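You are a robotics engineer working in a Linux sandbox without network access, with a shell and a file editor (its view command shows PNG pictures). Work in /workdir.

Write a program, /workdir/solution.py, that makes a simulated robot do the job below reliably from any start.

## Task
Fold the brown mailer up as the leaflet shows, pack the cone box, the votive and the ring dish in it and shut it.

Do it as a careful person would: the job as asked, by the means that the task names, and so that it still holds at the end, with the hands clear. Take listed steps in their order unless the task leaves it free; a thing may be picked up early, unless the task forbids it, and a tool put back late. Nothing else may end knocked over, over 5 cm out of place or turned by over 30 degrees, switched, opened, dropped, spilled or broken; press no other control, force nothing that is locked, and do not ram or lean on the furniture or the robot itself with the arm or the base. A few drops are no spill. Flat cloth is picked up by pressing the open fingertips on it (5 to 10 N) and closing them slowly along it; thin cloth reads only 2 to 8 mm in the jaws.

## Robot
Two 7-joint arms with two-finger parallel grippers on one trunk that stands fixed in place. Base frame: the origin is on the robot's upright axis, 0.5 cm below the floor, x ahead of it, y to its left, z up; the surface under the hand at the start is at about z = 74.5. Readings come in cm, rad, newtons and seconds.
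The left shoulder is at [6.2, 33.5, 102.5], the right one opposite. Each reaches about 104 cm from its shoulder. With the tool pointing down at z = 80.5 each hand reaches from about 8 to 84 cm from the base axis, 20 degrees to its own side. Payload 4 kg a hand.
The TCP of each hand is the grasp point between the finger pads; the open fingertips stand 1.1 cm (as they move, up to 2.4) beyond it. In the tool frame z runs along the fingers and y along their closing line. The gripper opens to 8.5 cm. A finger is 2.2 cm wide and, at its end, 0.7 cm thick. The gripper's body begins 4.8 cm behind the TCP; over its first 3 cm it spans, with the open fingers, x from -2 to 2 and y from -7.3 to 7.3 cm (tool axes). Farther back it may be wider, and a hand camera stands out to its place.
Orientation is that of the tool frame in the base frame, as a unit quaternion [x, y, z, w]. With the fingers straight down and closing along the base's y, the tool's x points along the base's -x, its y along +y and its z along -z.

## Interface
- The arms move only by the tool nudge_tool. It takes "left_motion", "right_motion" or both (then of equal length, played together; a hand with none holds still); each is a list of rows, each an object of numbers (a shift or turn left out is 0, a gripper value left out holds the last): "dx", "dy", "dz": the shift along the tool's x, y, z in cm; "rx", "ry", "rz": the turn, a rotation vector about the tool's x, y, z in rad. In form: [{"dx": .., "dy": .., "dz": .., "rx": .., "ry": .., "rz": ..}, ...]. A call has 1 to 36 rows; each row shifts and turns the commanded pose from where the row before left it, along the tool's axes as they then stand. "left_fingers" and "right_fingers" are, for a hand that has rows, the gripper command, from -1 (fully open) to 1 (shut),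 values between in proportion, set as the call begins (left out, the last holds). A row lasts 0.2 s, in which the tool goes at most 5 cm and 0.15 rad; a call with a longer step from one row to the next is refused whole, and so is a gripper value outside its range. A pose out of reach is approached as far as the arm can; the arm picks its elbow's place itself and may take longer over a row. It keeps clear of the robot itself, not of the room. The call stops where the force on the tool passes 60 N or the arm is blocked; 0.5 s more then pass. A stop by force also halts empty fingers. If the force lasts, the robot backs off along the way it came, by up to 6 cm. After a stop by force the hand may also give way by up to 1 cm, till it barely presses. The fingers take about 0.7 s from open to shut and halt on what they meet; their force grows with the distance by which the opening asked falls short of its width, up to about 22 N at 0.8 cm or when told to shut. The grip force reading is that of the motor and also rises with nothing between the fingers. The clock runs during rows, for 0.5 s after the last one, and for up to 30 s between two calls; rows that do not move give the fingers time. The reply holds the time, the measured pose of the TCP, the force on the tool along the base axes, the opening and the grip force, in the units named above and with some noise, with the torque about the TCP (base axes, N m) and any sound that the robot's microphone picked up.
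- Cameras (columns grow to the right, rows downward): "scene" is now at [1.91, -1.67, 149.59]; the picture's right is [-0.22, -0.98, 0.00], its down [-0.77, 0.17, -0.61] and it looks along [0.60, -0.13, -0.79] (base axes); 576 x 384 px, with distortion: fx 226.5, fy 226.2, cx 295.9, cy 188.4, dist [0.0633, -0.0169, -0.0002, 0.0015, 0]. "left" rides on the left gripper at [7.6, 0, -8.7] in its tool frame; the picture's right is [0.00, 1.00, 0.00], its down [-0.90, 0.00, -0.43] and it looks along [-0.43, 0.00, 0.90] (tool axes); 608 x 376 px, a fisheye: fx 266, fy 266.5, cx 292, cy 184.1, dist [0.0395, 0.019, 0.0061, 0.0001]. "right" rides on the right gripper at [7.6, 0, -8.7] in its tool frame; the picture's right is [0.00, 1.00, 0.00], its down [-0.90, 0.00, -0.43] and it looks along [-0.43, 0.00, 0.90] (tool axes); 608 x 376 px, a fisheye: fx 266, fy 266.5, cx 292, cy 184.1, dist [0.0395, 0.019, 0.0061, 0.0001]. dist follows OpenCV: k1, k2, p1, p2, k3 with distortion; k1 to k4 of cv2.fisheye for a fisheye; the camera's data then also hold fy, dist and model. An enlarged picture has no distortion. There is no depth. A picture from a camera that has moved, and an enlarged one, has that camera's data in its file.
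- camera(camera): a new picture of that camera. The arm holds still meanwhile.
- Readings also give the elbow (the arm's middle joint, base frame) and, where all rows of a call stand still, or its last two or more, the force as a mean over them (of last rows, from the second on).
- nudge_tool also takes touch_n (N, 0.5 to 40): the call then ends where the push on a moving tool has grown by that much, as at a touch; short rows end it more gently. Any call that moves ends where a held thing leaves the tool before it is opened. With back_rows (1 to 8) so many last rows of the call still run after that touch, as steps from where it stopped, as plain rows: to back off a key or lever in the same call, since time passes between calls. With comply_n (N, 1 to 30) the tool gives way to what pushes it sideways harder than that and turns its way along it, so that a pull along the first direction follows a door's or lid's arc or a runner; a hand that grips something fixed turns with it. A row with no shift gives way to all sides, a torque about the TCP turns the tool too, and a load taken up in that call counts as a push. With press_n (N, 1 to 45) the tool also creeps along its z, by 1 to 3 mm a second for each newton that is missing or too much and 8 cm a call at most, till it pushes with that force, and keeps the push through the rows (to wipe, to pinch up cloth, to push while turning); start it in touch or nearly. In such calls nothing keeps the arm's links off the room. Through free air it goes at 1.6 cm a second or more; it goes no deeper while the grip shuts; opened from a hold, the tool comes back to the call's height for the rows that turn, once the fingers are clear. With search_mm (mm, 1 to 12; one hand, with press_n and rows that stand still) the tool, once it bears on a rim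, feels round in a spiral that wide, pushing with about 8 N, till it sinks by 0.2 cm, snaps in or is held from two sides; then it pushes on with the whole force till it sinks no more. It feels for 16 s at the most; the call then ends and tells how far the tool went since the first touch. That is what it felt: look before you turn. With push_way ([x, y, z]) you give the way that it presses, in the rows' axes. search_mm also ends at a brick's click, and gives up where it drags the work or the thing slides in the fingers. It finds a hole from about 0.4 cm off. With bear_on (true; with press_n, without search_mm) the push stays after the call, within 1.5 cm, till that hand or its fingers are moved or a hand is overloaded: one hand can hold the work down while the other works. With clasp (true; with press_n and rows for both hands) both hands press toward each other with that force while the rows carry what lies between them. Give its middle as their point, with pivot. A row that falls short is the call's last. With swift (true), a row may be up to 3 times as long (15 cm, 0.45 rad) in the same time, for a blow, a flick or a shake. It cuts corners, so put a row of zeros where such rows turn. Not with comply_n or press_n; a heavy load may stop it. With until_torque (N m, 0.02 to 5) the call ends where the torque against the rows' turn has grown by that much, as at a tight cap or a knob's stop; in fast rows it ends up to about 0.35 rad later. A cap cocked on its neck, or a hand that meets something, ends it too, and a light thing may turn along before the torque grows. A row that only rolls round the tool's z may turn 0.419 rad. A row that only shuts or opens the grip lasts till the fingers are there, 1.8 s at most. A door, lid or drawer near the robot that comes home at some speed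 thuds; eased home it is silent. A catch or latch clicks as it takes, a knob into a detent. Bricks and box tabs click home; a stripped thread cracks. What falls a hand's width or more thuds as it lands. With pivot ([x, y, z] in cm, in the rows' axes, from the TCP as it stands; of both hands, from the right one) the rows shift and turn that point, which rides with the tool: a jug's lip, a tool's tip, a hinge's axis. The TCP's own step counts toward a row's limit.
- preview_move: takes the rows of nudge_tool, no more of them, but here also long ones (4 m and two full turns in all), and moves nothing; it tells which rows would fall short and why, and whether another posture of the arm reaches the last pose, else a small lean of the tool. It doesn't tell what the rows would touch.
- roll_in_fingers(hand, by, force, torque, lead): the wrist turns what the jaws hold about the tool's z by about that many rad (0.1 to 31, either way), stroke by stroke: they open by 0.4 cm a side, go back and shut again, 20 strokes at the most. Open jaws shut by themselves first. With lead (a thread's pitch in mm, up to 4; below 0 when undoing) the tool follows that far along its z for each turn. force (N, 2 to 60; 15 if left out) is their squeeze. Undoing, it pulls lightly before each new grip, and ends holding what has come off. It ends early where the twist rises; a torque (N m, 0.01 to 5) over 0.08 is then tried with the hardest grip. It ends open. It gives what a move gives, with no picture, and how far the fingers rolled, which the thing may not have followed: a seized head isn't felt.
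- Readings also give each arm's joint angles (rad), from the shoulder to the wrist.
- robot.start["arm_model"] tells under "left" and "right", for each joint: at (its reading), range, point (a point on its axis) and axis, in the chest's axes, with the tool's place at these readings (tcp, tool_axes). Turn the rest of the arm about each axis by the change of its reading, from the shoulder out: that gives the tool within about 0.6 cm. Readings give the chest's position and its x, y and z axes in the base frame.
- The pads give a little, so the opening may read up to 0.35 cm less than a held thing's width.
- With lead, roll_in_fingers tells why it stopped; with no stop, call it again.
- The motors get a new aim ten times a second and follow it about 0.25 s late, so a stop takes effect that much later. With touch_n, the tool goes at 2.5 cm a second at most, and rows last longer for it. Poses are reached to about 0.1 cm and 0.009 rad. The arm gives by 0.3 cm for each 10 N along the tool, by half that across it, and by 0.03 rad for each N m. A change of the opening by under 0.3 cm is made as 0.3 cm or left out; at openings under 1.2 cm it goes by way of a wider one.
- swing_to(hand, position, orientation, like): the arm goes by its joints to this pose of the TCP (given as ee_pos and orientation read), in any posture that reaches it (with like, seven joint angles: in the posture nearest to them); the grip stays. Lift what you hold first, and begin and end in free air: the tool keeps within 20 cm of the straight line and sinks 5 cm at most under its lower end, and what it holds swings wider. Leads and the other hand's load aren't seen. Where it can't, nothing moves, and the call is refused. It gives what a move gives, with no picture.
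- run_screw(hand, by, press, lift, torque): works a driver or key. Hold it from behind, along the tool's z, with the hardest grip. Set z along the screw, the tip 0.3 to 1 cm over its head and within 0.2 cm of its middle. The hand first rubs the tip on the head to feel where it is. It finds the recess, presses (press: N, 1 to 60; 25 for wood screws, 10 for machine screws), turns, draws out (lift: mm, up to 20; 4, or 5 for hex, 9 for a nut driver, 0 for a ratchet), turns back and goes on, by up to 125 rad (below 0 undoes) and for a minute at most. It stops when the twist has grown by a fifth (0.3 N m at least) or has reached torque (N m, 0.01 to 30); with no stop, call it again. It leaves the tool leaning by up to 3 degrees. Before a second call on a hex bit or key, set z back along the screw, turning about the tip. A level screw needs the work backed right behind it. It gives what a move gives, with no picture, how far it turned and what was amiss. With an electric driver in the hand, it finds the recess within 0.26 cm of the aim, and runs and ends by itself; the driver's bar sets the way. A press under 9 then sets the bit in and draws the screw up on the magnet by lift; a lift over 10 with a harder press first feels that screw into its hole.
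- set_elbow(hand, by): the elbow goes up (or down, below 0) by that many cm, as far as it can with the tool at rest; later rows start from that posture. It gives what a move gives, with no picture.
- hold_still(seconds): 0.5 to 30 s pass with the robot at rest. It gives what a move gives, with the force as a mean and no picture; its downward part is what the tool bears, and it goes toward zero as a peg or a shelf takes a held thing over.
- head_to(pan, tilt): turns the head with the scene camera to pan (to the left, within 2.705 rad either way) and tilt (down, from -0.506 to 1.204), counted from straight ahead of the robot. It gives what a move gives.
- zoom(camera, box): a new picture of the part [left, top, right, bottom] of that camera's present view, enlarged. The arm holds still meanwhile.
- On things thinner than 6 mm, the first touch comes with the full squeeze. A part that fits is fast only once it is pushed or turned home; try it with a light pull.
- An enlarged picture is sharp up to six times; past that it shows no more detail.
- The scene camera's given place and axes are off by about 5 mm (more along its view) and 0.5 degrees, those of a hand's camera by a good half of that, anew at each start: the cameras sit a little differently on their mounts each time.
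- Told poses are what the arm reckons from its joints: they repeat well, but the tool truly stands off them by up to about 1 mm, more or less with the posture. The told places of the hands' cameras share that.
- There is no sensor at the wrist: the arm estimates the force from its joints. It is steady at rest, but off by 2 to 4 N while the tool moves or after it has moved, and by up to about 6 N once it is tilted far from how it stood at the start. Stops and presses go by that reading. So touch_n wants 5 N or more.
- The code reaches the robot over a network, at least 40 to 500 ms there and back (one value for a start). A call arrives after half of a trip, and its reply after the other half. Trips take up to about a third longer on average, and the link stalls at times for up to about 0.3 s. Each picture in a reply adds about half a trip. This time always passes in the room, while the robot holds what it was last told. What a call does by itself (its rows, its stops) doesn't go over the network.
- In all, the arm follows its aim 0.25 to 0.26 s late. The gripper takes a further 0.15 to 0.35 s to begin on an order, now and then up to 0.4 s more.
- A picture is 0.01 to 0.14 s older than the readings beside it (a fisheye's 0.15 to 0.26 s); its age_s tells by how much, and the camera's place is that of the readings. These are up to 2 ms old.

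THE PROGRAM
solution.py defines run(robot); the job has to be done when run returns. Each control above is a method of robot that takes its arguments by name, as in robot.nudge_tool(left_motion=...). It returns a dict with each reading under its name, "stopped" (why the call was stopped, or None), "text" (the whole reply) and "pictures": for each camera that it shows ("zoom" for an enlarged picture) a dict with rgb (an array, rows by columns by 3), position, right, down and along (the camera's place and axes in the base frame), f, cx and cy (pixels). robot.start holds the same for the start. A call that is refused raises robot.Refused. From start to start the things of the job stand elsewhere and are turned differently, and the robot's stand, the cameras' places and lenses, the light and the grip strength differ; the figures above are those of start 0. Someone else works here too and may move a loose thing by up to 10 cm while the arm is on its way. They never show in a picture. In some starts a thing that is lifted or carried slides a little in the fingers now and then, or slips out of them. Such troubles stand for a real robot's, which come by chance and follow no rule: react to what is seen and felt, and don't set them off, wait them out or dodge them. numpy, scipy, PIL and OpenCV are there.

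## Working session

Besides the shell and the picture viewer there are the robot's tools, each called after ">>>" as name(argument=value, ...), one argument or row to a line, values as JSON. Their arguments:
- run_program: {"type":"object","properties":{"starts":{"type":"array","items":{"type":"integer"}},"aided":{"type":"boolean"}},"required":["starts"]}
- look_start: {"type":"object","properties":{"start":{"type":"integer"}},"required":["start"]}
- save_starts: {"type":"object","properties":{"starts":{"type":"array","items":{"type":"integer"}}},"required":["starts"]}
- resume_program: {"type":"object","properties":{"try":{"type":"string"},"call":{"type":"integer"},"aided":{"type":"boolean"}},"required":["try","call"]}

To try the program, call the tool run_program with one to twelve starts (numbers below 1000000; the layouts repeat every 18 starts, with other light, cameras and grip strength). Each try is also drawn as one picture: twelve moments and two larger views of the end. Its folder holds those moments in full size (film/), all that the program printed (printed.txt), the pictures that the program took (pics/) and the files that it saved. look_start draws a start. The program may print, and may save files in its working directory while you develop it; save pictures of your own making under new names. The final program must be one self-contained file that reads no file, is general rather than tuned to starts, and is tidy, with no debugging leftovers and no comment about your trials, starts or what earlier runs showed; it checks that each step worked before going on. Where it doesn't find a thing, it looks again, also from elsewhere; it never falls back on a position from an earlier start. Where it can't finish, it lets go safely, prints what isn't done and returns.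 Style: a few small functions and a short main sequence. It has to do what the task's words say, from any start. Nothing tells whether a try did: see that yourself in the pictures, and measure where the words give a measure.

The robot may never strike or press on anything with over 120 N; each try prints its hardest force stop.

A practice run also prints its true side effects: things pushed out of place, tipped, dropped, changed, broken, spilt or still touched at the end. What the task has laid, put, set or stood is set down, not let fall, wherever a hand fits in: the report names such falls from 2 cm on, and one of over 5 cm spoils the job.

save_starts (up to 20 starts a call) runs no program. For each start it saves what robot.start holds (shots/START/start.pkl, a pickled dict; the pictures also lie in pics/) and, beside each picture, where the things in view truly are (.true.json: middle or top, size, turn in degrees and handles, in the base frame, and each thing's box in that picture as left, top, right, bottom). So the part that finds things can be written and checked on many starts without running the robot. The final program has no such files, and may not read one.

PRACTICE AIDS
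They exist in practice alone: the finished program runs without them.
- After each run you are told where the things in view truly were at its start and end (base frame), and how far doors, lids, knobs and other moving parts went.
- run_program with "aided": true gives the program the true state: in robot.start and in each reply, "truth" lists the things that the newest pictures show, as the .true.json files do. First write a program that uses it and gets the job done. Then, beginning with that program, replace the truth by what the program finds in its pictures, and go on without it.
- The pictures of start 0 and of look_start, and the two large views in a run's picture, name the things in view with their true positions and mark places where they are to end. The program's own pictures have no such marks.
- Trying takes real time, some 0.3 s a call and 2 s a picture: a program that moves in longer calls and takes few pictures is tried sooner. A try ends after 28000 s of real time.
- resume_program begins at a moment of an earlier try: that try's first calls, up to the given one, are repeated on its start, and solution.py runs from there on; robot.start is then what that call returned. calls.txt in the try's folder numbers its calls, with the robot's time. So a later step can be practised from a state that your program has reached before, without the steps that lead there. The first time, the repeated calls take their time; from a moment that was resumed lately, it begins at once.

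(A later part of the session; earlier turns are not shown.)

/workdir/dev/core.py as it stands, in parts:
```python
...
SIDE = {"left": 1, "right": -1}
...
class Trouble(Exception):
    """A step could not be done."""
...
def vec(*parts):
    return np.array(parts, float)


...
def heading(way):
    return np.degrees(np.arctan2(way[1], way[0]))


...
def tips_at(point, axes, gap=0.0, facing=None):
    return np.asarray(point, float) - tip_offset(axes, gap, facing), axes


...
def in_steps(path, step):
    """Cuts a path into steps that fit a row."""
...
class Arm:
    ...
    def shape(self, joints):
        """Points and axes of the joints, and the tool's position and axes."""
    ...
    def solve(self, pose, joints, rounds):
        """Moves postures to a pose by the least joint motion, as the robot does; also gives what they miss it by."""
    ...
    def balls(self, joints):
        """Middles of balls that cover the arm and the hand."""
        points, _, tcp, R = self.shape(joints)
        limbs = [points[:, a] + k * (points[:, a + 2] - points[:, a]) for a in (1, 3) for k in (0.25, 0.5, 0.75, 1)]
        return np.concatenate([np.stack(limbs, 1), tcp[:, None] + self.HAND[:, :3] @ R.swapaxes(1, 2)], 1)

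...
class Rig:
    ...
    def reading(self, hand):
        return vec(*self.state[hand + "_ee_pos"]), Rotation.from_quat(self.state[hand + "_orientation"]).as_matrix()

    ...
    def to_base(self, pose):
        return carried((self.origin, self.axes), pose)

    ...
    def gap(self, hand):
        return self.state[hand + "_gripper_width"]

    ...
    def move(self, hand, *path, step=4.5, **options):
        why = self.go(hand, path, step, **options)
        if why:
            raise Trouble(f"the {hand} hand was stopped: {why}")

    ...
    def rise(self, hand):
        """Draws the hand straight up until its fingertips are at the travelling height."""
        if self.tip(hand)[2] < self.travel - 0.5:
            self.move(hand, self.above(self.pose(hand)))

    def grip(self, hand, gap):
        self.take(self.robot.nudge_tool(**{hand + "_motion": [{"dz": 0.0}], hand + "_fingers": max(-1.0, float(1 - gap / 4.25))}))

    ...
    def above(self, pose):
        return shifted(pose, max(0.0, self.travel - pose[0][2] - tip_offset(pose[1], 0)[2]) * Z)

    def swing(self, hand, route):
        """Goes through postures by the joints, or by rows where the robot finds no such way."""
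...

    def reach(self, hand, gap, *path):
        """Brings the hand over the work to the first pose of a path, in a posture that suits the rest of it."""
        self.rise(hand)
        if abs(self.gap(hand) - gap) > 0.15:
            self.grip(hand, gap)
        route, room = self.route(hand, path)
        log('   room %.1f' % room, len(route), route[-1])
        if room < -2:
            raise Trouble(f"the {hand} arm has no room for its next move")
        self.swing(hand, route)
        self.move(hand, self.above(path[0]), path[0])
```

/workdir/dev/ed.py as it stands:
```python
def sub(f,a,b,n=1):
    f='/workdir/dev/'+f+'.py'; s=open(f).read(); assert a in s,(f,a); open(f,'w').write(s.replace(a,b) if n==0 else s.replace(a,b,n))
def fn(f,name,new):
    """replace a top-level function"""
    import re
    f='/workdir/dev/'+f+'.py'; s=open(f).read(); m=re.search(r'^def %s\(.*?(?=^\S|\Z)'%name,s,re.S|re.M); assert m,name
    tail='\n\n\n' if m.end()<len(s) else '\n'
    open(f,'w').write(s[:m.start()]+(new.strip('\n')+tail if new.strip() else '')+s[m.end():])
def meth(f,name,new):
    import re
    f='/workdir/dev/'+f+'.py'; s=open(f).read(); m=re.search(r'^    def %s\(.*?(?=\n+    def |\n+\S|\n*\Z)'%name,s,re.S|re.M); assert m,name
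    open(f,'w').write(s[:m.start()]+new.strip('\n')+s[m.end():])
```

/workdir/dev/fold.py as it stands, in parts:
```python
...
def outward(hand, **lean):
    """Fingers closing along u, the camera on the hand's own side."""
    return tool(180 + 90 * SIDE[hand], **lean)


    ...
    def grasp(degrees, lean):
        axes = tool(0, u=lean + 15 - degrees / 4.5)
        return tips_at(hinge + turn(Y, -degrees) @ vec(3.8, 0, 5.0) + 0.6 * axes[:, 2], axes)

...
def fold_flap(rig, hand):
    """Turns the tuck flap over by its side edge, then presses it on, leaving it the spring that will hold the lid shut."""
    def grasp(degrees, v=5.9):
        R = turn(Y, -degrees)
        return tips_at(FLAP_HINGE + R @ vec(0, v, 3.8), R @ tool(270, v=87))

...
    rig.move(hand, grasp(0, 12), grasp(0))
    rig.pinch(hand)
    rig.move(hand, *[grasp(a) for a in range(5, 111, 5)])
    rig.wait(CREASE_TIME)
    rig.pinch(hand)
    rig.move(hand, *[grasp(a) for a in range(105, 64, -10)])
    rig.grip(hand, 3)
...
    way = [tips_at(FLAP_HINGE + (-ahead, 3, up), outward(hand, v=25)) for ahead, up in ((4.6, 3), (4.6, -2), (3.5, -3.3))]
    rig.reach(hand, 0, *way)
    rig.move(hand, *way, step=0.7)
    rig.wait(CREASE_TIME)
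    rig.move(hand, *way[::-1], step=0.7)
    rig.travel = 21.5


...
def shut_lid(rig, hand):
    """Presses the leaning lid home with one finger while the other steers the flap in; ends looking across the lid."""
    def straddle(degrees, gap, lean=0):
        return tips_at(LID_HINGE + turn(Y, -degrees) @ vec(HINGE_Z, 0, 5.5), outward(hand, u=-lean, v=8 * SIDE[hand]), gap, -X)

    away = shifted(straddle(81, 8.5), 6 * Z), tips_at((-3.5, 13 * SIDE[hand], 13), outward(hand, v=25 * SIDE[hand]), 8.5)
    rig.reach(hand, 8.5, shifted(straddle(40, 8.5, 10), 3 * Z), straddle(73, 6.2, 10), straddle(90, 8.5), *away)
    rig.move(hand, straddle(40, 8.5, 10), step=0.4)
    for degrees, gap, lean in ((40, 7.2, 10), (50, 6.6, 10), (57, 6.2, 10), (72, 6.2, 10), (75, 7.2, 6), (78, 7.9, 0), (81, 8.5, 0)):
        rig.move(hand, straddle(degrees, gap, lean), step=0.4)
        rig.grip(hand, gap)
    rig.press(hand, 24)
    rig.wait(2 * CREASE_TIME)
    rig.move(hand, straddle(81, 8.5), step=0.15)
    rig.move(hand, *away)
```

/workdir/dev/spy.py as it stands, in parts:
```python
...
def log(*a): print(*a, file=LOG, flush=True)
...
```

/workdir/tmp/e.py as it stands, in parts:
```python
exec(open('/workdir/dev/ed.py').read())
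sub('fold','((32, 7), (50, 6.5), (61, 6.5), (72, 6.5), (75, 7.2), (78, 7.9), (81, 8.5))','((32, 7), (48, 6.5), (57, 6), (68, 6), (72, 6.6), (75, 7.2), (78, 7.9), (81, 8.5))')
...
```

```bash
cd /workdir && cat tmp/c6.py; python3 tmp/c6.py 085 086 | tail -22 | cut -c1-170; grep -E '^(40[5-9]|41[0-5]) ' runs/086_start80/joints.txt | sed 's/ l .* r / r /'
```

```text
import glob,re,sys,numpy as np
np.set_printoptions(precision=2,suppress=True)
D=[]
for f in sorted(sum([glob.glob('runs/%03d*/log.txt'%int(a)) for a in sys.argv[1:]],[])):
    J={l.split()[0]:l.split() for l in open(f.replace('log.txt','joints.txt'))}
    L=open(f).read().split('\n')
    for i,l in enumerate(L):
        if l.startswith('   room'):
            q=np.array(re.search(r'\[(.*)\]',l)[1].split(),float); last=None
            for m in L[i+1:i+9]:
                w=m.split()
                if len(w)>3 and w[2]=='S': last=w
                elif w and w[0].isdigit(): break
            if last:
                w=J[last[0]]; a=np.array(w[w.index(last[3][0])+1].split(','),float); D.append((np.abs(a-q).max(),f.split('/')[1],last[:2],q,a))
d=np.array([x[0] for x in D]); print(len(d),np.percentile(d,[50,90,99]))
for x in sorted(D,key=lambda x:-x[0])[:14]: print(*x)
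q2=np.array([abs(x[3][1]) for x in D]); q6=np.array([abs(x[3][5]) for x in D])
for a,b in ((0,.05),(.05,.1),(.1,.15),(.15,.2),(.2,.3),(.3,9)): print(a,b,((q2>=a)&(q2<b)).sum(),d[(q2>=a)&(q2<b)].max(initial=0),'|',((q6>=a)&(q6<b)).sum(),d[(q6>=a)&(q6<b)].max(initial=0))
1002 [0.03 0.06 0.13]
0.51 086_start80 ['360', 'pick'] [ 0.39 -0.01  0.35  1.95  0.05  0.98 -0.18] [-0.12  0.01 -0.16  1.93  0.04  0.99 -0.18]
0.44 086_start80 ['411', 'pick'] [ 0.9  -0.03  0.85  1.95  0.07  0.98 -0.19] [ 0.46 -0.01  0.42  1.94  0.05  0.98 -0.18]
0.26 086_start107 ['6', 'park'] [-0.27  0.02 -0.19  2.05 -0.13  1.03  1.23] [-0.03  0.01  0.07  2.05 -0.14  1.04  1.24]
0.26 086_start80 ['18', 'survey'] [ 0.77  0.03  0.38  2.14 -0.29  0.82 -2.08] [ 0.53  0.04  0.12  2.13 -0.28  0.82 -2.09]
0.23 085_start80 ['18', 'survey'] [ 0.77  0.03  0.38  2.14 -0.29  0.82 -2.08] [ 0.56  0.04  0.15  2.14 -0.28  0.81 -2.09]
0.19000000000000006 085_start46 ['20', 'survey'] [ 0.7   1.2   1.09  0.12 -1.31  1.81 -1.91] [ 0.69  1.19  0.9   0.1  -1.14  1.8  -1.92]
0.19 085_start80 ['229', 'roll_side'] [-0.11  0.03 -0.16  1.91  0.04  0.94 -0.13] [ 0.07  0.03  0.03  1.91  0.03  0.94 -0.12]
0.16 086_start86 ['11', 'park'] [-0.51  0.05 -0.2   2.03 -0.22  1.01  1.37] [-0.36  0.04 -0.04  2.04 -0.23  1.01  1.38]
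0.14999999999999997 086_start107 ['25', 'park'] [-0.57 -0.03 -0.19  2.11 -0.25  1.05  1.58] [-0.42 -0.03 -0.05  2.11 -0.24  1.05  1.57]
0.14000000000000012 086_start46 ['20', 'survey'] [ 0.7   1.2   1.09  0.12 -1.31  1.81 -1.91] [ 0.7   1.19  0.95  0.13 -1.18  1.8  -1.9 ]
0.13 085_start82 ['6', 'park'] [-0.5   0.05 -0.22  2.01 -0.12  1.06  1.46] [-0.39  0.05 -0.09  2.01 -0.13  1.06  1.47]
0.12 086_start80 ['203', 'park'] [-0.41 -0.04 -0.18  1.91 -0.26  1.18  1.82] [-0.29 -0.05 -0.07  1.92 -0.26  1.18  1.82]
0.12 086_start91 ['28', 'park'] [-0.59  0.05 -0.2   2.03 -0.16  1.17  1.37] [-0.7   0.05 -0.32  2.03 -0.15  1.17  1.36]
0.11 085_start80 ['121', 'park'] [-0.02  0.07 -0.19  2.4  -0.16  0.63  1.24] [ 0.09  0.06 -0.08  2.4  -0.17  0.63  1.25]
0 0.05 12 0.51 | 0 0.0
0.05 0.1 15 0.16 | 0 0.0
0.1 0.15 21 0.08000000000000007 | 0 0.0
0.15 0.2 24 0.07 | 0 0.0
0.2 0.3 88 0.08000000000000002 | 0 0.0
0.3 9 842 0.19000000000000006 | 1002 0.51
408 pick G r -0.36,-0.09,-0.14,1.95,-0.26,1.17,1.76 e 2,-32,144
409 pick S r -0.10,-0.06,0.02,1.94,-0.16,1.11,1.10 e 4,-33,144
410 pick S r 0.45,-0.04,0.48,1.94,-0.04,1.05,0.44 e 5,-34,144
411 pick S r 0.46,-0.01,0.42,1.94,0.05,0.98,-0.18 e 6,-34,145
412 pick  r 0.28,0.35,0.30,2.29,-0.23,0.30,0.09 e 20,-30,142
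413 pick  r -0.40,0.67,-0.34,1.68,-0.03,0.79,1.47 e 30,-44,136
415 pick  r -0.35,0.70,-0.28,1.70,-0.07,0.72,1.52 e 31,-43,135
```

```bash
cd /workdir && cat > tmp/p.py <<'EOF'
exec(open('/workdir/dev/ed.py').read())
meth('core','route','''
    def follow(self, hand, path, joints):
        """The room and the wrist's bend at each step, as rows lead postures down to a path, along it and up again."""
        rooms, bends = [], []
        for pose in in_steps([self.above(path[0]), *path, self.above(path[-1])], 4.0):
            joints, miss = self.arms[hand].solve(self.to_base(pose), joints, 2)
            rooms.append(np.minimum(self.room(hand, joints), np.where(miss < 0.05, np.inf, -2 * np.tanh(5 * miss))))
            bends.append(np.abs(joints[:, 5]))
        return rooms, bends

    def route(self, hand, path, stoop=0.0):
        """The postures by which to swing to a path so that the arm has most room there and along it, and that room."""
        arm, now, here, there = self.arms[hand], self.joints(hand), self.reading(hand)[0], self.to_base(self.above(path[0]))
        aim = -SIDE[hand] * np.radians(heading(there[0] - arm.model["point"][1]))
        seeds = vec(aim, 0.6, 0, 1.5, 0, 0.8, 0) + np.random.default_rng(0).uniform(-1, 1, (150, 7)) * (1.2, 0.6, 1.5, 0.5, 2, 1, 3)
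        joints = (arm.solve(there, np.vstack([now, seeds]), 25)[0] + np.pi) % (2 * np.pi) - np.pi
        change, route, (rooms, bends) = joints - now, [], self.follow(hand, path, joints)
        for k in np.arange(1, 13) / 12:
            position = here + k * (there[0] - here)
            between, miss = arm.solve((position, arm.shape(now + k * change)[3]), now + k * change, 3)
            sound = (miss < 0.02) & (arm.balls(between)[..., 2].min(1) > position[2] - 1) & (np.abs(joints[:, 1]) >= stoop)
            rooms.append(np.where(sound, self.room(hand, between) + max(0, 3 - self.room(hand, now)[0]), -20))
            route.append(between)
        cost = np.abs(joints[:, 2] + 0.2) + 0.3 * np.abs(change[:, :6]).max(1) + (joints[:, 5] < 0)
        cramp = np.interp(rooms, [-20, -0.2, 0, 2, 7], [99, 20, 7, 2, 0])
        best = np.argmin(cost + cramp.max(0) + cramp.mean(0) + np.interp(np.min(bends, 0), [0, 0.3], [8, 0]))
        stride = 12 // min(4, 1 + int(np.abs(change[best, :6]).max() / 0.5))
        return np.array(route)[stride - 1::stride, best], np.min(rooms, 0)[best]
''')
meth('core','reach','''
    def reach(self, hand, gap, *path):
        """Brings the hand over the work to the first pose of a path, in a posture that suits the rest of it."""
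        self.rise(hand)
        if abs(self.gap(hand) - gap) > 0.15:
            self.grip(hand, gap)
        for stoop in (0, 0.08):  # with the upper arm bolt upright, a swing may end in another posture than asked
            route, room = self.route(hand, path, stoop)
            log('   room %.1f' % room, len(route), route[-1], 'STOOP' if stoop else '')
            if room < -2:
                raise Trouble(f"the {hand} arm has no room for its next move")
            self.swing(hand, route)
            if np.min(self.follow(hand, path, self.joints(hand))[0]) > min(0, room - 1):
                break
        self.move(hand, self.above(path[0]), path[0])
''')
sub('fold','''    rig.reach(hand, 4, tips_at((6, 14, 27), outward(hand, v=30)), grasp(0, 12), grasp(0), grasp(55), grasp(110), grasp(65, 12))
''','''    away = grasp(65, 12), tips_at((4, 12, 27), outward(hand, v=25))
    rig.reach(hand, 4, tips_at((6, 14, 27), outward(hand, v=30)), grasp(0, 12), grasp(0), grasp(55), grasp(110), *away)
''')
sub('fold','''rig.move(hand, grasp(65, 12), tips_at((4, 12, 27), outward(hand, v=25)))''','rig.move(hand, *away)')
EOF
python3 tmp/p.py && dev/b t7 && dev/d18 2>&1 | grep -E "worst|FAIL|Error|error" | cut -c1-260
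```

```text
6 [40 -19] > [51 -13] 10 S[51 -13]10 hold_wall.l 0.1 (other, (1.3, 7, 4.0)); worst -0.5 job/fold_sides/park.r ('play', -0.5)
10 [55 20] > [56 10] 5 S[56 12]15 roll_side.r 0.0 (mast, (0, 2.0)); wing.r 0.1 (wall, (0.1, 7.0)); worst -0.3 fold_sides/lock_side/roll_side.r ('mast', (-0.3, 2.0))
13 [56 2] > [53 -4] 5 S[53 -4]5 [ring r [17 -21] y22 l10 STAGE [-3 -17]] worst -1.8 job/survey/park.r ('wall', (-1.8, 3.0))
15 [52 -12] > [53 -4] 5 S[53 -4]5 hold_wall.l 0.1 (Sother, (0.1, 11, 5.0)); worst -0.9 job/fold_sides/hold_wall.l ('other', (-0.9, 13.0, 5.0))
```

>>> run_program(
  starts=[48,85,86,88,107,72,80,110,114,117,121,123],
  aided=true,
)

```text
start 48: the program ran to its end; ended at 1478 s after 608 calls; force stops 0; side effects: none; picture: runs/087_start48/film.png
truly, at the start (base frame, cm): brown mailer middle [56.0, 1.7, 73.5], turned -73.0 degrees; cone box middle [81.6, -19.0, 74.3], turned 134.0 degrees; brown mailer inside top [56.4, 1.8, 73.6], turned -73.0 degrees; votive middle [70.2, 28.9, 74.4], turned 32.0 degrees; ring dish middle [56.6, -31.7, 74.2], turned -4.0 degrees; brown mailer right front ear middle [50.8, -12.4, 73.5], turned to -0.0 degrees (shut 90.0, open 0.0); drain pin middle [45.5, 30.9, 76.1], turned -76.0 degrees; drain pin middle [50.2, 32.1, 76.1], turned -76.0 degrees; brown mailer left inner wall middle [50.5, 20.2, 73.5], turned to 0.0 degrees (shut 90.0, open 0.0); drain pin middle [54.8, 33.3, 76.1], turned -76.0 degrees; brown mailer right inner wall middle [61.5, -16.9, 73.5], turned to 0.0 degrees (shut 90.0, open 0.0); brown mailer right wall top middle [60.6, -13.7, 73.5], turned to 0.0 degrees (shut 90.0, open 0.0); brown mailer left wall top middle [51.5, 17.0, 73.5], turned to 0.0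 degrees (shut 90.0, open 0.0); brown mailer right outer wall middle [59.6, -10.5, 73.5], turned to 0.0 degrees (shut 90.0, open 0.0); pin block middle [50.2, 32.1, 74.4], turned -76.0 degrees; brown mailer left outer wall middle [52.4, 13.8, 73.5], turned to 0.0 degrees (shut 90.0, open 0.0)
truly, at the end (base frame, cm): brown mailer middle [52.1, -3.9, 73.5], turned -85.0 degrees; cone box middle [49.2, -4.2, 74.6], turned 96.0 degrees; brown mailer inside top [52.5, -3.9, 73.6], turned -85.0 degrees; votive middle [54.5, 0.4, 74.7], turned 49.0 degrees; ring dish middle [55.0, -8.1, 74.5], turned 6.0 degrees; brown mailer left lid wing middle [52.2, 4.4, 83.6], turned to 94.0 degrees (shut 90.0, open 0.0); brown mailer left wall top middle [51.2, 5.3, 79.6], turned to 93.5 degrees (shut 90.0, open 0.0); brown mailer left outer wall middle [51.2, 5.6, 76.6], turned to 89.6 degrees (shut 90.0, open 0.0); brown mailer left inner wall middle [51.3, 4.9, 76.5], turned to 85.9 degrees (shut 90.0, open 0.0); brown mailer tuck flap middle [49.3, -4.2, 88.9], turned to 76.5 degrees (shut 90.0, open 0.0); brown mailer lid middle [54.9, -3.7, 84.7], turned to 30.5 degrees (shut 90.0, open 0.0); brown mailer front wall middle [45.9, -4.5, 76.5], turned to 89.6 degrees (shut 90.0, open 0.0); brown mailer back wall middle [58.1, -3.4, 76.6], turned to 91.1 degrees (shut 90.0, open 0.0); brown mailer right lid wing middle [53.7, -12.2, 83.6], turned to 91.6 degrees (shut 90.0, open 0.0); brown mailer right wall top middle [52.9, -13.1, 79.6], turned to 85.3 degrees (shut 90.0, open 0.0); brown mailer right inner wall middle [52.9, -12.8, 76.6], turned to 94.0 degrees (shut 90.0, open 0.0)
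truly, parts that move: brown mailer right front ear turns from 90 (shut) to 0 (open) degrees: -0 at the start, -2.3 to 150.3 on the way, 89.5 at the end; brown mailer left inner wall turns from 90 (shut) to 0 (open) degrees: 0 at the start, 0 to 123.6 on the way, 85.9 at the end; brown mailer right inner wall turns from 90 (shut) to 0 (open) degrees: 0 at the start, 0 to 125 on the way, 94 at the end; brown mailer right wall top turns from 90 (shut) to 0 (open) degrees: 0 at the start, 0 to 90.8 on the way, 85.3 at the end; brown mailer left wall top turns from 90 (shut) to 0 (open) degrees: 0 at the start, -0.1 to 94.9 on the way, 93.5 at the end; brown mailer right outer wall turns from 90 (shut) to 0 (open) degrees: 0 at the start, 0 to 90.5 on the way, 89.6 at the end; brown mailer left outer wall turns from 90 (shut) to 0 (open) degrees: 0 at the start, 0 to 90.5 on the way, 89.6 at the end; brown mailer left front ear turns from 90 (shut) to 0 (open) degrees: -0 at the start, -2.3 to 149 on the way, 89.5 at the end
The mailer is folded, packed and shut.

start 85: the program ran to its end; ended at 1360 s after 576 calls; force stops 0; side effects: none; picture: runs/087_start85/film.png
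truly, at the start (base frame, cm): brown mailer middle [55.6, 1.9, 73.6], turned -97.0 degrees; cone box middle [63.1, -28.3, 74.4], turned 76.0 degrees; brown mailer inside top [55.9, 1.9, 73.7], turned -97.0 degrees; votive middle [72.9, 19.2, 74.5], turned 92.0 degrees; ring dish middle [72.1, -23.5, 74.3], turned 87.0 degrees; brown mailer right inner wall middle [53.0, -17.3, 73.6], turned to 0.0 degrees (shut 90.0, open 0.0); brown mailer right wall top middle [53.5, -14.0, 73.6], turned to 0.0 degrees (shut 90.0, open 0.0); brown mailer right outer wall middle [53.9, -10.6, 73.6], turned to 0.0 degrees (shut 90.0, open 0.0); brown mailer right front ear middle [45.0, -8.8, 73.6], turned to -0.0 degrees (shut 90.0, open 0.0); brown mailer left front ear middle [48.1, 15.0, 73.6], turned to -0.0 degrees (shut 90.0, open 0.0); brown mailer right back ear middle [63.0, -11.1, 73.6], turned to 0.0 degrees (shut 90.0, open 0.0); brown mailer front wall middle [46.5, 3.1, 73.6], turned to 0.0 degrees (shut 90.0, open 0.0); brown mailer left outer wall middle [57.2, 14.5, 73.6], turned to 0.0 degrees (shut 90.0, open 0.0); brown mailer left wall top middle [57.6, 17.8, 73.6], turned to 0.0 degrees (shut 90.0, open 0.0); drain pin middle [46.3, 32.4, 76.2], turned -76.0 degrees; brown mailer left inner wall middle [58.1, 21.1, 73.6], turned to 0.0 degrees (shut 90.0, open 0.0)
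truly, at the end (base frame, cm): brown mailer middle [51.2, -3.3, 73.6], turned -90.0 degrees; cone box middle [48.1, -3.2, 74.7], turned 90.0 degrees; brown mailer inside top [51.6, -3.3, 73.7], turned -90.0 degrees; votive middle [53.6, 1.0, 74.8], turned 119.0 degrees; ring dish middle [53.7, -7.7, 74.6], turned 120.0 degrees; brown mailer left lid wing middle [52.1, 5.2, 83.6], turned to 89.3 degrees (shut 90.0, open 0.0); brown mailer left wall top middle [51.3, 6.0, 79.7], turned to 85.4 degrees (shut 90.0, open 0.0); brown mailer left outer wall middle [51.3, 6.3, 76.6], turned to 89.6 degrees (shut 90.0, open 0.0); brown mailer left inner wall middle [51.3, 5.6, 76.7], turned to 93.9 degrees (shut 90.0, open 0.0); brown mailer left front ear middle [47.8, 6.0, 76.5], turned to 89.5 degrees (shut 90.0, open 0.0); brown mailer tuck flap middle [48.3, -3.3, 88.5], turned to 83.5 degrees (shut 90.0, open 0.0); brown mailer lid middle [54.0, -3.3, 84.7], turned to 31.7 degrees (shut 90.0, open 0.0); brown mailer front wall middle [45.0, -3.3, 76.6], turned to 89.4 degrees (shut 90.0, open 0.0); brown mailer back wall middle [57.3, -3.3, 76.6], turned to 91.1 degrees (shut 90.0, open 0.0); brown mailer right lid wing middle [52.0, -11.7, 83.6], turned to 90.4 degrees (shut 90.0, open 0.0); brown mailer right wall top middle [51.1, -12.6, 79.7], turned to 84.7 degrees (shut 90.0, open 0.0)
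truly, parts that move: brown mailer right inner wall turns from 90 (shut) to 0 (open) degrees: 0 at the start, 0 to 122.1 on the way, 94.6 at the end; brown mailer right wall top turns from 90 (shut) to 0 (open) degrees: 0 at the start, 0 to 89.6 on the way, 84.7 at the end; brown mailer right outer wall turns from 90 (shut) to 0 (open) degrees: 0 at the start, 0 to 90.5 on the way, 89.6 at the end; brown mailer right front ear turns from 90 (shut) to 0 (open) degrees: -0 at the start, -1.8 to 148.1 on the way, 89.5 at the end; brown mailer left front ear turns from 90 (shut) to 0 (open) degrees: -0 at the start, -1.8 to 148 on the way, 89.5 at the end; brown mailer right back ear turns from 90 (shut) to 0 (open) degrees: 0 at the start, 0 to 155.8 on the way, 89.5 at the end; brown mailer front wall turns from 90 (shut) to 0 (open) degrees: 0 at the start, 0 to 135.2 on the way, 89.4 at the end; brown mailer left outer wall turns from 90 (shut) to 0 (open) degrees: 0 at the start, 0 to 90.4 on the way, 89.6 at the end
The mailer is folded, packed and shut.

start 86: the program ran to its end; ended at 1416 s after 601 calls; force stops 0; side effects: none; picture: runs/087_start86/film.png
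truly, at the start (base frame, cm): brown mailer middle [51.0, -18.6, 74.1], turned -125.0 degrees; cone box middle [48.5, -44.4, 75.0], turned -47.0 degrees; brown mailer inside top [51.3, -18.8, 74.3], turned -125.0 degrees; votive middle [74.3, -0.1, 75.1], turned 149.0 degrees; ring dish middle [58.8, -47.3, 74.9], turned 133.0 degrees; brown mailer left front ear middle [50.6, -3.6, 74.1], turned to -0.0 degrees (shut 90.0, open 0.0); brown mailer front wall middle [43.5, -13.3, 74.1], turned to 0.0 degrees (shut 90.0, open 0.0); brown mailer right inner wall middle [39.8, -34.4, 74.1], turned to 0.0 degrees (shut 90.0, open 0.0); brown mailer right wall top middle [41.7, -31.7, 74.1], turned to 0.0 degrees (shut 90.0, open 0.0); brown mailer right front ear middle [36.6, -23.1, 74.1], turned to -0.0 degrees (shut 90.0, open 0.0); drain pin middle [54.7, 16.5, 76.8], turned -96.0 degrees; brown mailer right outer wall middle [43.6, -28.9, 74.1], turned to 0.0 degrees (shut 90.0, open 0.0); brown mailer left outer wall middle [58.3, -8.3, 74.1], turned to 0.0 degrees (shut 90.0, open 0.0); drain pin middle [59.4, 16.0, 76.8], turned -96.0 degrees; brown mailer left wall top middle [60.3, -5.5, 74.1], turned to 0.0 degrees (shut 90.0, open 0.0); planter core middle [50.3, 24.5, 76.2], turned 84.0 degrees
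truly, at the end (base frame, cm): brown mailer middle [52.7, -3.9, 74.1], turned -85.0 degrees; cone box middle [49.5, -4.5, 75.3], turned -84.0 degrees; brown mailer inside top [53.1, -3.9, 74.3], turned -85.0 degrees; votive middle [55.0, 0.5, 75.4], turned -142.0 degrees; ring dish middle [55.4, -8.3, 75.2], turned -174.0 degrees; brown mailer left lid wing middle [52.9, 4.6, 84.3], turned to 90.4 degrees (shut 90.0, open 0.0); brown mailer left wall top middle [51.9, 5.3, 80.2], turned to 92.5 degrees (shut 90.0, open 0.0); brown mailer left outer wall middle [51.8, 5.6, 77.2], turned to 89.6 degrees (shut 90.0, open 0.0); brown mailer left inner wall middle [51.9, 4.9, 77.2], turned to 86.8 degrees (shut 90.0, open 0.0); brown mailer tuck flap middle [50.1, -4.2, 89.7], turned to 77.3 degrees (shut 90.0, open 0.0); drain pin middle [54.7, 16.5, 76.8], turned -96.0 degrees; brown mailer lid middle [55.7, -3.7, 85.4], turned to 29.7 degrees (shut 90.0, open 0.0); drain pin middle [59.4, 16.0, 76.8], turned -96.0 degrees; pin block middle [59.4, 16.0, 75.1], turned -96.0 degrees; brown mailer front wall middle [46.6, -4.5, 77.2], turned to 89.5 degrees (shut 90.0, open 0.0); brown mailer back wall middle [58.8, -3.4, 77.2], turned to 91.0 degrees (shut 90.0, open 0.0)
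truly, parts that move: brown mailer left front ear turns from 90 (shut) to 0 (open) degrees: -0 at the start, -2.7 to 149.2 on the way, 89.5 at the end; brown mailer front wall turns from 90 (shut) to 0 (open) degrees: 0 at the start, 0 to 135.7 on the way, 89.5 at the end; brown mailer right inner wall turns from 90 (shut) to 0 (open) degrees: 0 at the start, 0 to 120.4 on the way, 95 at the end; brown mailer right wall top turns from 90 (shut) to 0 (open) degrees: 0 at the start, 0 to 89.3 on the way, 84.3 at the end; brown mailer right front ear turns from 90 (shut) to 0 (open) degrees: -0 at the start, -2.7 to 148 on the way, 89.5 at the end; brown mailer right outer wall turns from 90 (shut) to 0 (open) degrees: 0 at the start, 0 to 90.4 on the way, 89.6 at the end; brown mailer left outer wall turns from 90 (shut) to 0 (open) degrees: 0 at the start, 0 to 90.4 on the way, 89.6 at the end; brown mailer left wall top turns from 90 (shut) to 0 (open) degrees: 0 at the start, 0 to 93.9 on the way, 92.5 at the end
The mailer is folded, packed and shut.

start 88: the program ran to its end; ended at 1233 s after 527 calls; force stops 0; side effects: none; picture: runs/087_start88/film.png
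truly, at the start (base frame, cm): brown mailer middle [48.3, -25.3, 74.8], turned -62.0 degrees; cone box middle [45.9, -50.3, 75.7], turned 48.0 degrees; brown mailer inside top [48.7, -25.1, 75.0], turned -62.0 degrees; votive middle [60.6, 2.1, 75.8], turned 135.0 degrees; ring dish middle [72.2, -43.6, 75.6], turned 171.0 degrees; brown mailer left inner wall middle [39.2, -8.2, 74.8], turned to 0.0 degrees (shut 90.0, open 0.0); brown mailer left wall top middle [40.8, -11.1, 74.8], turned to 0.0 degrees (shut 90.0, open 0.0); brown mailer left outer wall middle [42.4, -14.1, 74.8], turned to 0.0 degrees (shut 90.0, open 0.0); drain pin middle [50.2, 11.7, 77.5], turned -93.0 degrees; brown mailer left back ear middle [50.7, -10.5, 74.8], turned to 0.0 degrees (shut 90.0, open 0.0); brown mailer left front ear middle [34.7, -18.9, 74.8], turned to -0.0 degrees (shut 90.0, open 0.0); brown mailer right front ear middle [45.9, -40.1, 74.8], turned to -0.0 degrees (shut 90.0, open 0.0); drain pin middle [55.0, 11.4, 77.5], turned -93.0 degrees; brown mailer front wall middle [40.2, -29.6, 74.8], turned to 0.0 degrees (shut 90.0, open 0.0); planter core middle [45.4, 19.4, 76.9], turned 87.0 degrees; pin block middle [55.0, 11.4, 75.8], turned -93.0 degrees
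truly, at the end (base frame, cm): brown mailer middle [55.1, -16.8, 74.8], turned -85.0 degrees; cone box middle [52.1, -17.0, 76.0], turned 95.0 degrees; brown mailer inside top [55.5, -16.8, 75.0], turned -85.0 degrees; votive middle [57.3, -12.4, 76.1], turned 164.0 degrees; ring dish middle [57.8, -20.8, 75.9], turned -175.0 degrees; brown mailer left lid wing middle [58.5, -8.1, 87.1], turned to 92.5 degrees (shut 90.0, open 0.0); brown mailer right lid wing middle [59.9, -24.8, 87.1], turned to 93.0 degrees (shut 90.0, open 0.0); brown mailer left wall top middle [54.4, -7.6, 80.9], turned to 91.9 degrees (shut 90.0, open 0.0); brown mailer right wall top middle [55.9, -26.0, 81.0], turned to 88.0 degrees (shut 90.0, open 0.0); drain pin middle [55.0, 11.4, 77.5], turned -93.0 degrees; drain pin middle [50.2, 11.7, 77.5], turned -93.0 degrees; brown mailer tuck flap middle [59.0, -16.5, 93.3], turned to 84.1 degrees (shut 90.0, open 0.0); drain pin middle [59.8, 11.1, 77.5], turned -93.0 degrees; pin block middle [55.0, 11.4, 75.8], turned -93.0 degrees; brown mailer left outer wall middle [54.3, -7.2, 77.9], turned to 89.6 degrees (shut 90.0, open 0.0); brown mailer right outer wall middle [55.9, -26.4, 77.9], turned to 89.5 degrees (shut 90.0, open 0.0)
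truly, parts that move: brown mailer left inner wall turns from 90 (shut) to 0 (open) degrees: 0 at the start, 0 to 137.5 on the way, 87.5 at the end; brown mailer left wall top turns from 90 (shut) to 0 (open) degrees: 0 at the start, 0 to 93.3 on the way, 91.9 at the end; brown mailer left outer wall turns from 90 (shut) to 0 (open) degrees: 0 at the start, 0 to 90.5 on the way, 89.6 at the end; brown mailer left back ear turns from 90 (shut) to 0 (open) degrees: 0 at the start, 0 to 155.8 on the way, 89.5 at the end; brown mailer left front ear turns from 90 (shut) to 0 (open) degrees: -0 at the start, -0.5 to 148.7 on the way, 89.5 at the end; brown mailer right front ear turns from 90 (shut) to 0 (open) degrees: -0 at the start, -0.4 to 150.8 on the way, 89.5 at the end; brown mailer front wall turns from 90 (shut) to 0 (open) degrees: 0 at the start, 0 to 134.3 on the way, 89.7 at the end; brown mailer left lid wing turns from 90 (shut) to 0 (open) degrees: 0 at the start, 0 to 157.5 on the way, 92.5 at the end
Not done: shutting the lid (the left arm has no room for its next move).

start 107: the program ran to its end; ended at 1292 s after 565 calls; force stops 0; side effects: none; picture: runs/087_start107/film.png
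truly, at the start (base frame, cm): brown mailer middle [44.2, -16.2, 74.2], turned -119.0 degrees; cone box middle [46.7, -41.9, 75.1], turned -60.0 degrees; brown mailer inside top [44.6, -16.4, 74.4], turned -119.0 degrees; votive middle [71.4, 4.6, 75.2], turned 170.0 degrees; ring dish middle [62.5, -43.3, 75.0], turned 153.0 degrees; brown mailer right inner wall middle [34.9, -33.2, 74.2], turned to 0.0 degrees (shut 90.0, open 0.0); brown mailer right back ear middle [46.4, -31.1, 74.2], turned to 0.0 degrees (shut 90.0, open 0.0); brown mailer right wall top middle [36.5, -30.3, 74.2], turned to 0.0 degrees (shut 90.0, open 0.0); brown mailer right lid wing middle [55.1, -34.4, 74.2], turned to 0.0 degrees (shut 90.0, open 0.0); brown mailer left inner wall middle [53.5, 0.8, 74.2], turned to 0.0 degrees (shut 90.0, open 0.0); brown mailer left wall top middle [51.9, -2.1, 74.2], turned to 0.0 degrees (shut 90.0, open 0.0); brown mailer right outer wall middle [38.1, -27.3, 74.2], turned to 0.0 degrees (shut 90.0, open 0.0); brown mailer left outer wall middle [50.3, -5.1, 74.2], turned to 0.0 degrees (shut 90.0, open 0.0); drain pin middle [58.6, 13.6, 76.9], turned -98.0 degrees; drain pin middle [53.8, 14.3, 76.9], turned -98.0 degrees; drain pin middle [49.1, 15.0, 76.9], turned -98.0 degrees
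truly, at the end (base frame, cm): brown mailer left wall top middle [52.2, 5.1, 80.4], turned to 84.9 degrees (shut 90.0, open 0.0); brown mailer left lid wing middle [52.3, 4.3, 77.8], turned to 90.2 degrees (shut 90.0, open 0.0); brown mailer left outer wall middle [52.1, 5.5, 77.3], turned to 89.6 degrees (shut 90.0, open 0.0); brown mailer left inner wall middle [52.2, 4.7, 77.4], turned to 94.4 degrees (shut 90.0, open 0.0); drain pin middle [49.1, 15.0, 76.9], turned -98.0 degrees; drain pin middle [53.8, 14.3, 76.9], turned -98.0 degrees; pin block middle [53.8, 14.3, 75.2], turned -98.0 degrees; drain pin middle [58.6, 13.6, 76.9], turned -98.0 degrees; brown mailer lid middle [53.1, -4.1, 80.1], turned to 91.2 degrees (shut 90.0, open 0.0); brown mailer tuck flap middle [47.2, -4.7, 77.2], turned to 88.4 degrees (shut 90.0, open 0.0); brown mailer front wall middle [46.9, -4.7, 77.3], turned to 89.4 degrees (shut 90.0, open 0.0); planter core middle [52.9, 22.0, 76.3], turned 82.0 degrees; planter core middle [45.0, 23.1, 76.3], turned 82.0 degrees; brown mailer back wall middle [59.1, -3.5, 77.3], turned to 91.0 degrees (shut 90.0, open 0.0); planter core middle [60.8, 20.9, 76.3], turned 82.0 degrees; thumb nut middle [68.3, 12.8, 75.0], turned 82.0 degrees
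truly, parts that move: brown mailer right inner wall turns from 90 (shut) to 0 (open) degrees: 0 at the start, 0 to 120.1 on the way, 94.4 at the end; brown mailer right back ear turns from 90 (shut) to 0 (open) degrees: 0 at the start, 0 to 155.4 on the way, 89.5 at the end; brown mailer right wall top turns from 90 (shut) to 0 (open) degrees: 0 at the start, 0 to 88.8 on the way, 84.9 at the end; brown mailer right lid wing turns from 90 (shut) to 0 (open) degrees: 0 at the start, -0.9 to 158.2 on the way, 92.9 at the end; brown mailer left inner wall turns from 90 (shut) to 0 (open) degrees: 0 at the start, 0 to 131.6 on the way, 94.4 at the end; brown mailer left wall top turns from 90 (shut) to 0 (open) degrees: 0 at the start, 0 to 86.4 on the way, 84.9 at the end; brown mailer right outer wall turns from 90 (shut) to 0 (open) degrees: 0 at the start, 0 to 90.4 on the way, 89.6 at the end; brown mailer left outer wall turns from 90 (shut) to 0 (open) degrees: 0 at the start, 0 to 90.5 on the way, 89.6 at the end
The mailer is folded, packed and shut.

start 72: the program ran to its end; ended at 1357 s after 550 calls; force stops 0; side effects: none; picture: runs/087_start72/film.png
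truly, at the start (base frame, cm): brown mailer middle [46.7, -16.1, 73.6], turned -86.0 degrees; cone box middle [60.7, -36.4, 74.4], turned -120.0 degrees; brown mailer inside top [47.1, -16.1, 73.7], turned -86.0 degrees; votive middle [53.0, 10.9, 74.5], turned -176.0 degrees; ring dish middle [70.8, -34.3, 74.3], turned 152.0 degrees; brown mailer left front ear middle [36.7, -4.8, 73.6], turned to -0.0 degrees (shut 90.0, open 0.0); brown mailer left inner wall middle [45.2, 3.2, 73.6], turned to 0.0 degrees (shut 90.0, open 0.0); brown mailer left wall top middle [45.5, -0.1, 73.6], turned to 0.0 degrees (shut 90.0, open 0.0); brown mailer left outer wall middle [45.7, -3.5, 73.6], turned to 0.0 degrees (shut 90.0, open 0.0); drain pin middle [42.8, 18.7, 76.2], turned -89.0 degrees; drain pin middle [47.6, 18.8, 76.2], turned -89.0 degrees; brown mailer left back ear middle [54.8, -3.5, 73.6], turned to 0.0 degrees (shut 90.0, open 0.0); brown mailer front wall middle [37.5, -16.8, 73.6], turned to 0.0 degrees (shut 90.0, open 0.0); pin block middle [47.6, 18.8, 74.5], turned -89.0 degrees; drain pin middle [52.4, 18.9, 76.2], turned -89.0 degrees; planter core middle [37.4, 26.1, 75.6], turned 91.0 degrees
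truly, at the end (base frame, cm): brown mailer middle [50.8, -6.0, 73.6], turned -85.0 degrees; cone box middle [47.6, -6.4, 74.7], turned -85.0 degrees; brown mailer inside top [51.2, -6.0, 73.7], turned -85.0 degrees; votive middle [53.0, -1.7, 74.8], turned -171.0 degrees; ring dish middle [53.7, -10.2, 74.6], turned 125.0 degrees; brown mailer left lid wing middle [51.1, 2.4, 83.7], turned to 91.8 degrees (shut 90.0, open 0.0); brown mailer left wall top middle [50.1, 3.2, 79.7], turned to 92.8 degrees (shut 90.0, open 0.0); brown mailer left outer wall middle [50.1, 3.6, 76.6], turned to 89.6 degrees (shut 90.0, open 0.0); brown mailer tuck flap middle [48.2, -6.2, 89.0], turned to 78.4 degrees (shut 90.0, open 0.0); brown mailer lid middle [53.8, -5.8, 84.8], turned to 30.0 degrees (shut 90.0, open 0.0); drain pin middle [47.6, 18.8, 76.2], turned -89.0 degrees; drain pin middle [52.4, 18.9, 76.2], turned -89.0 degrees; drain pin middle [42.8, 18.7, 76.2], turned -89.0 degrees; pin block middle [47.6, 18.8, 74.5], turned -89.0 degrees; brown mailer front wall middle [44.7, -6.5, 76.6], turned to 89.9 degrees (shut 90.0, open 0.0); brown mailer back wall middle [56.9, -5.5, 76.6], turned to 91.0 degrees (shut 90.0, open 0.0)
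truly, parts that move: brown mailer left front ear turns from 90 (shut) to 0 (open) degrees: -0 at the start, -4.6 to 151.3 on the way, 89.5 at the end; brown mailer left inner wall turns from 90 (shut) to 0 (open) degrees: 0 at the start, 0 to 108.8 on the way, 86.6 at the end; brown mailer left wall top turns from 90 (shut) to 0 (open) degrees: 0 at the start, 0 to 96.3 on the way, 92.8 at the end; brown mailer left outer wall turns from 90 (shut) to 0 (open) degrees: 0 at the start, 0 to 90.5 on the way, 89.6 at the end; brown mailer left back ear turns from 90 (shut) to 0 (open) degrees: 0 at the start, 0 to 156.9 on the way, 89.5 at the end; brown mailer front wall turns from 90 (shut) to 0 (open) degrees: 0 at the start, 0 to 136.9 on the way, 89.9 at the end; brown mailer right inner wall turns from 90 (shut) to 0 (open) degrees: 0 at the start, 0 to 119 on the way, 91.6 at the end; brown mailer right wall top turns from 90 (shut) to 0 (open) degrees: 0 at the start, 0 to 93 on the way, 87.7 at the end
The mailer is folded, packed and shut.

start 80: the program ran to its end; ended at 746 s after 289 calls; force stops 0; side effects: none; picture: runs/087_start80/film.png
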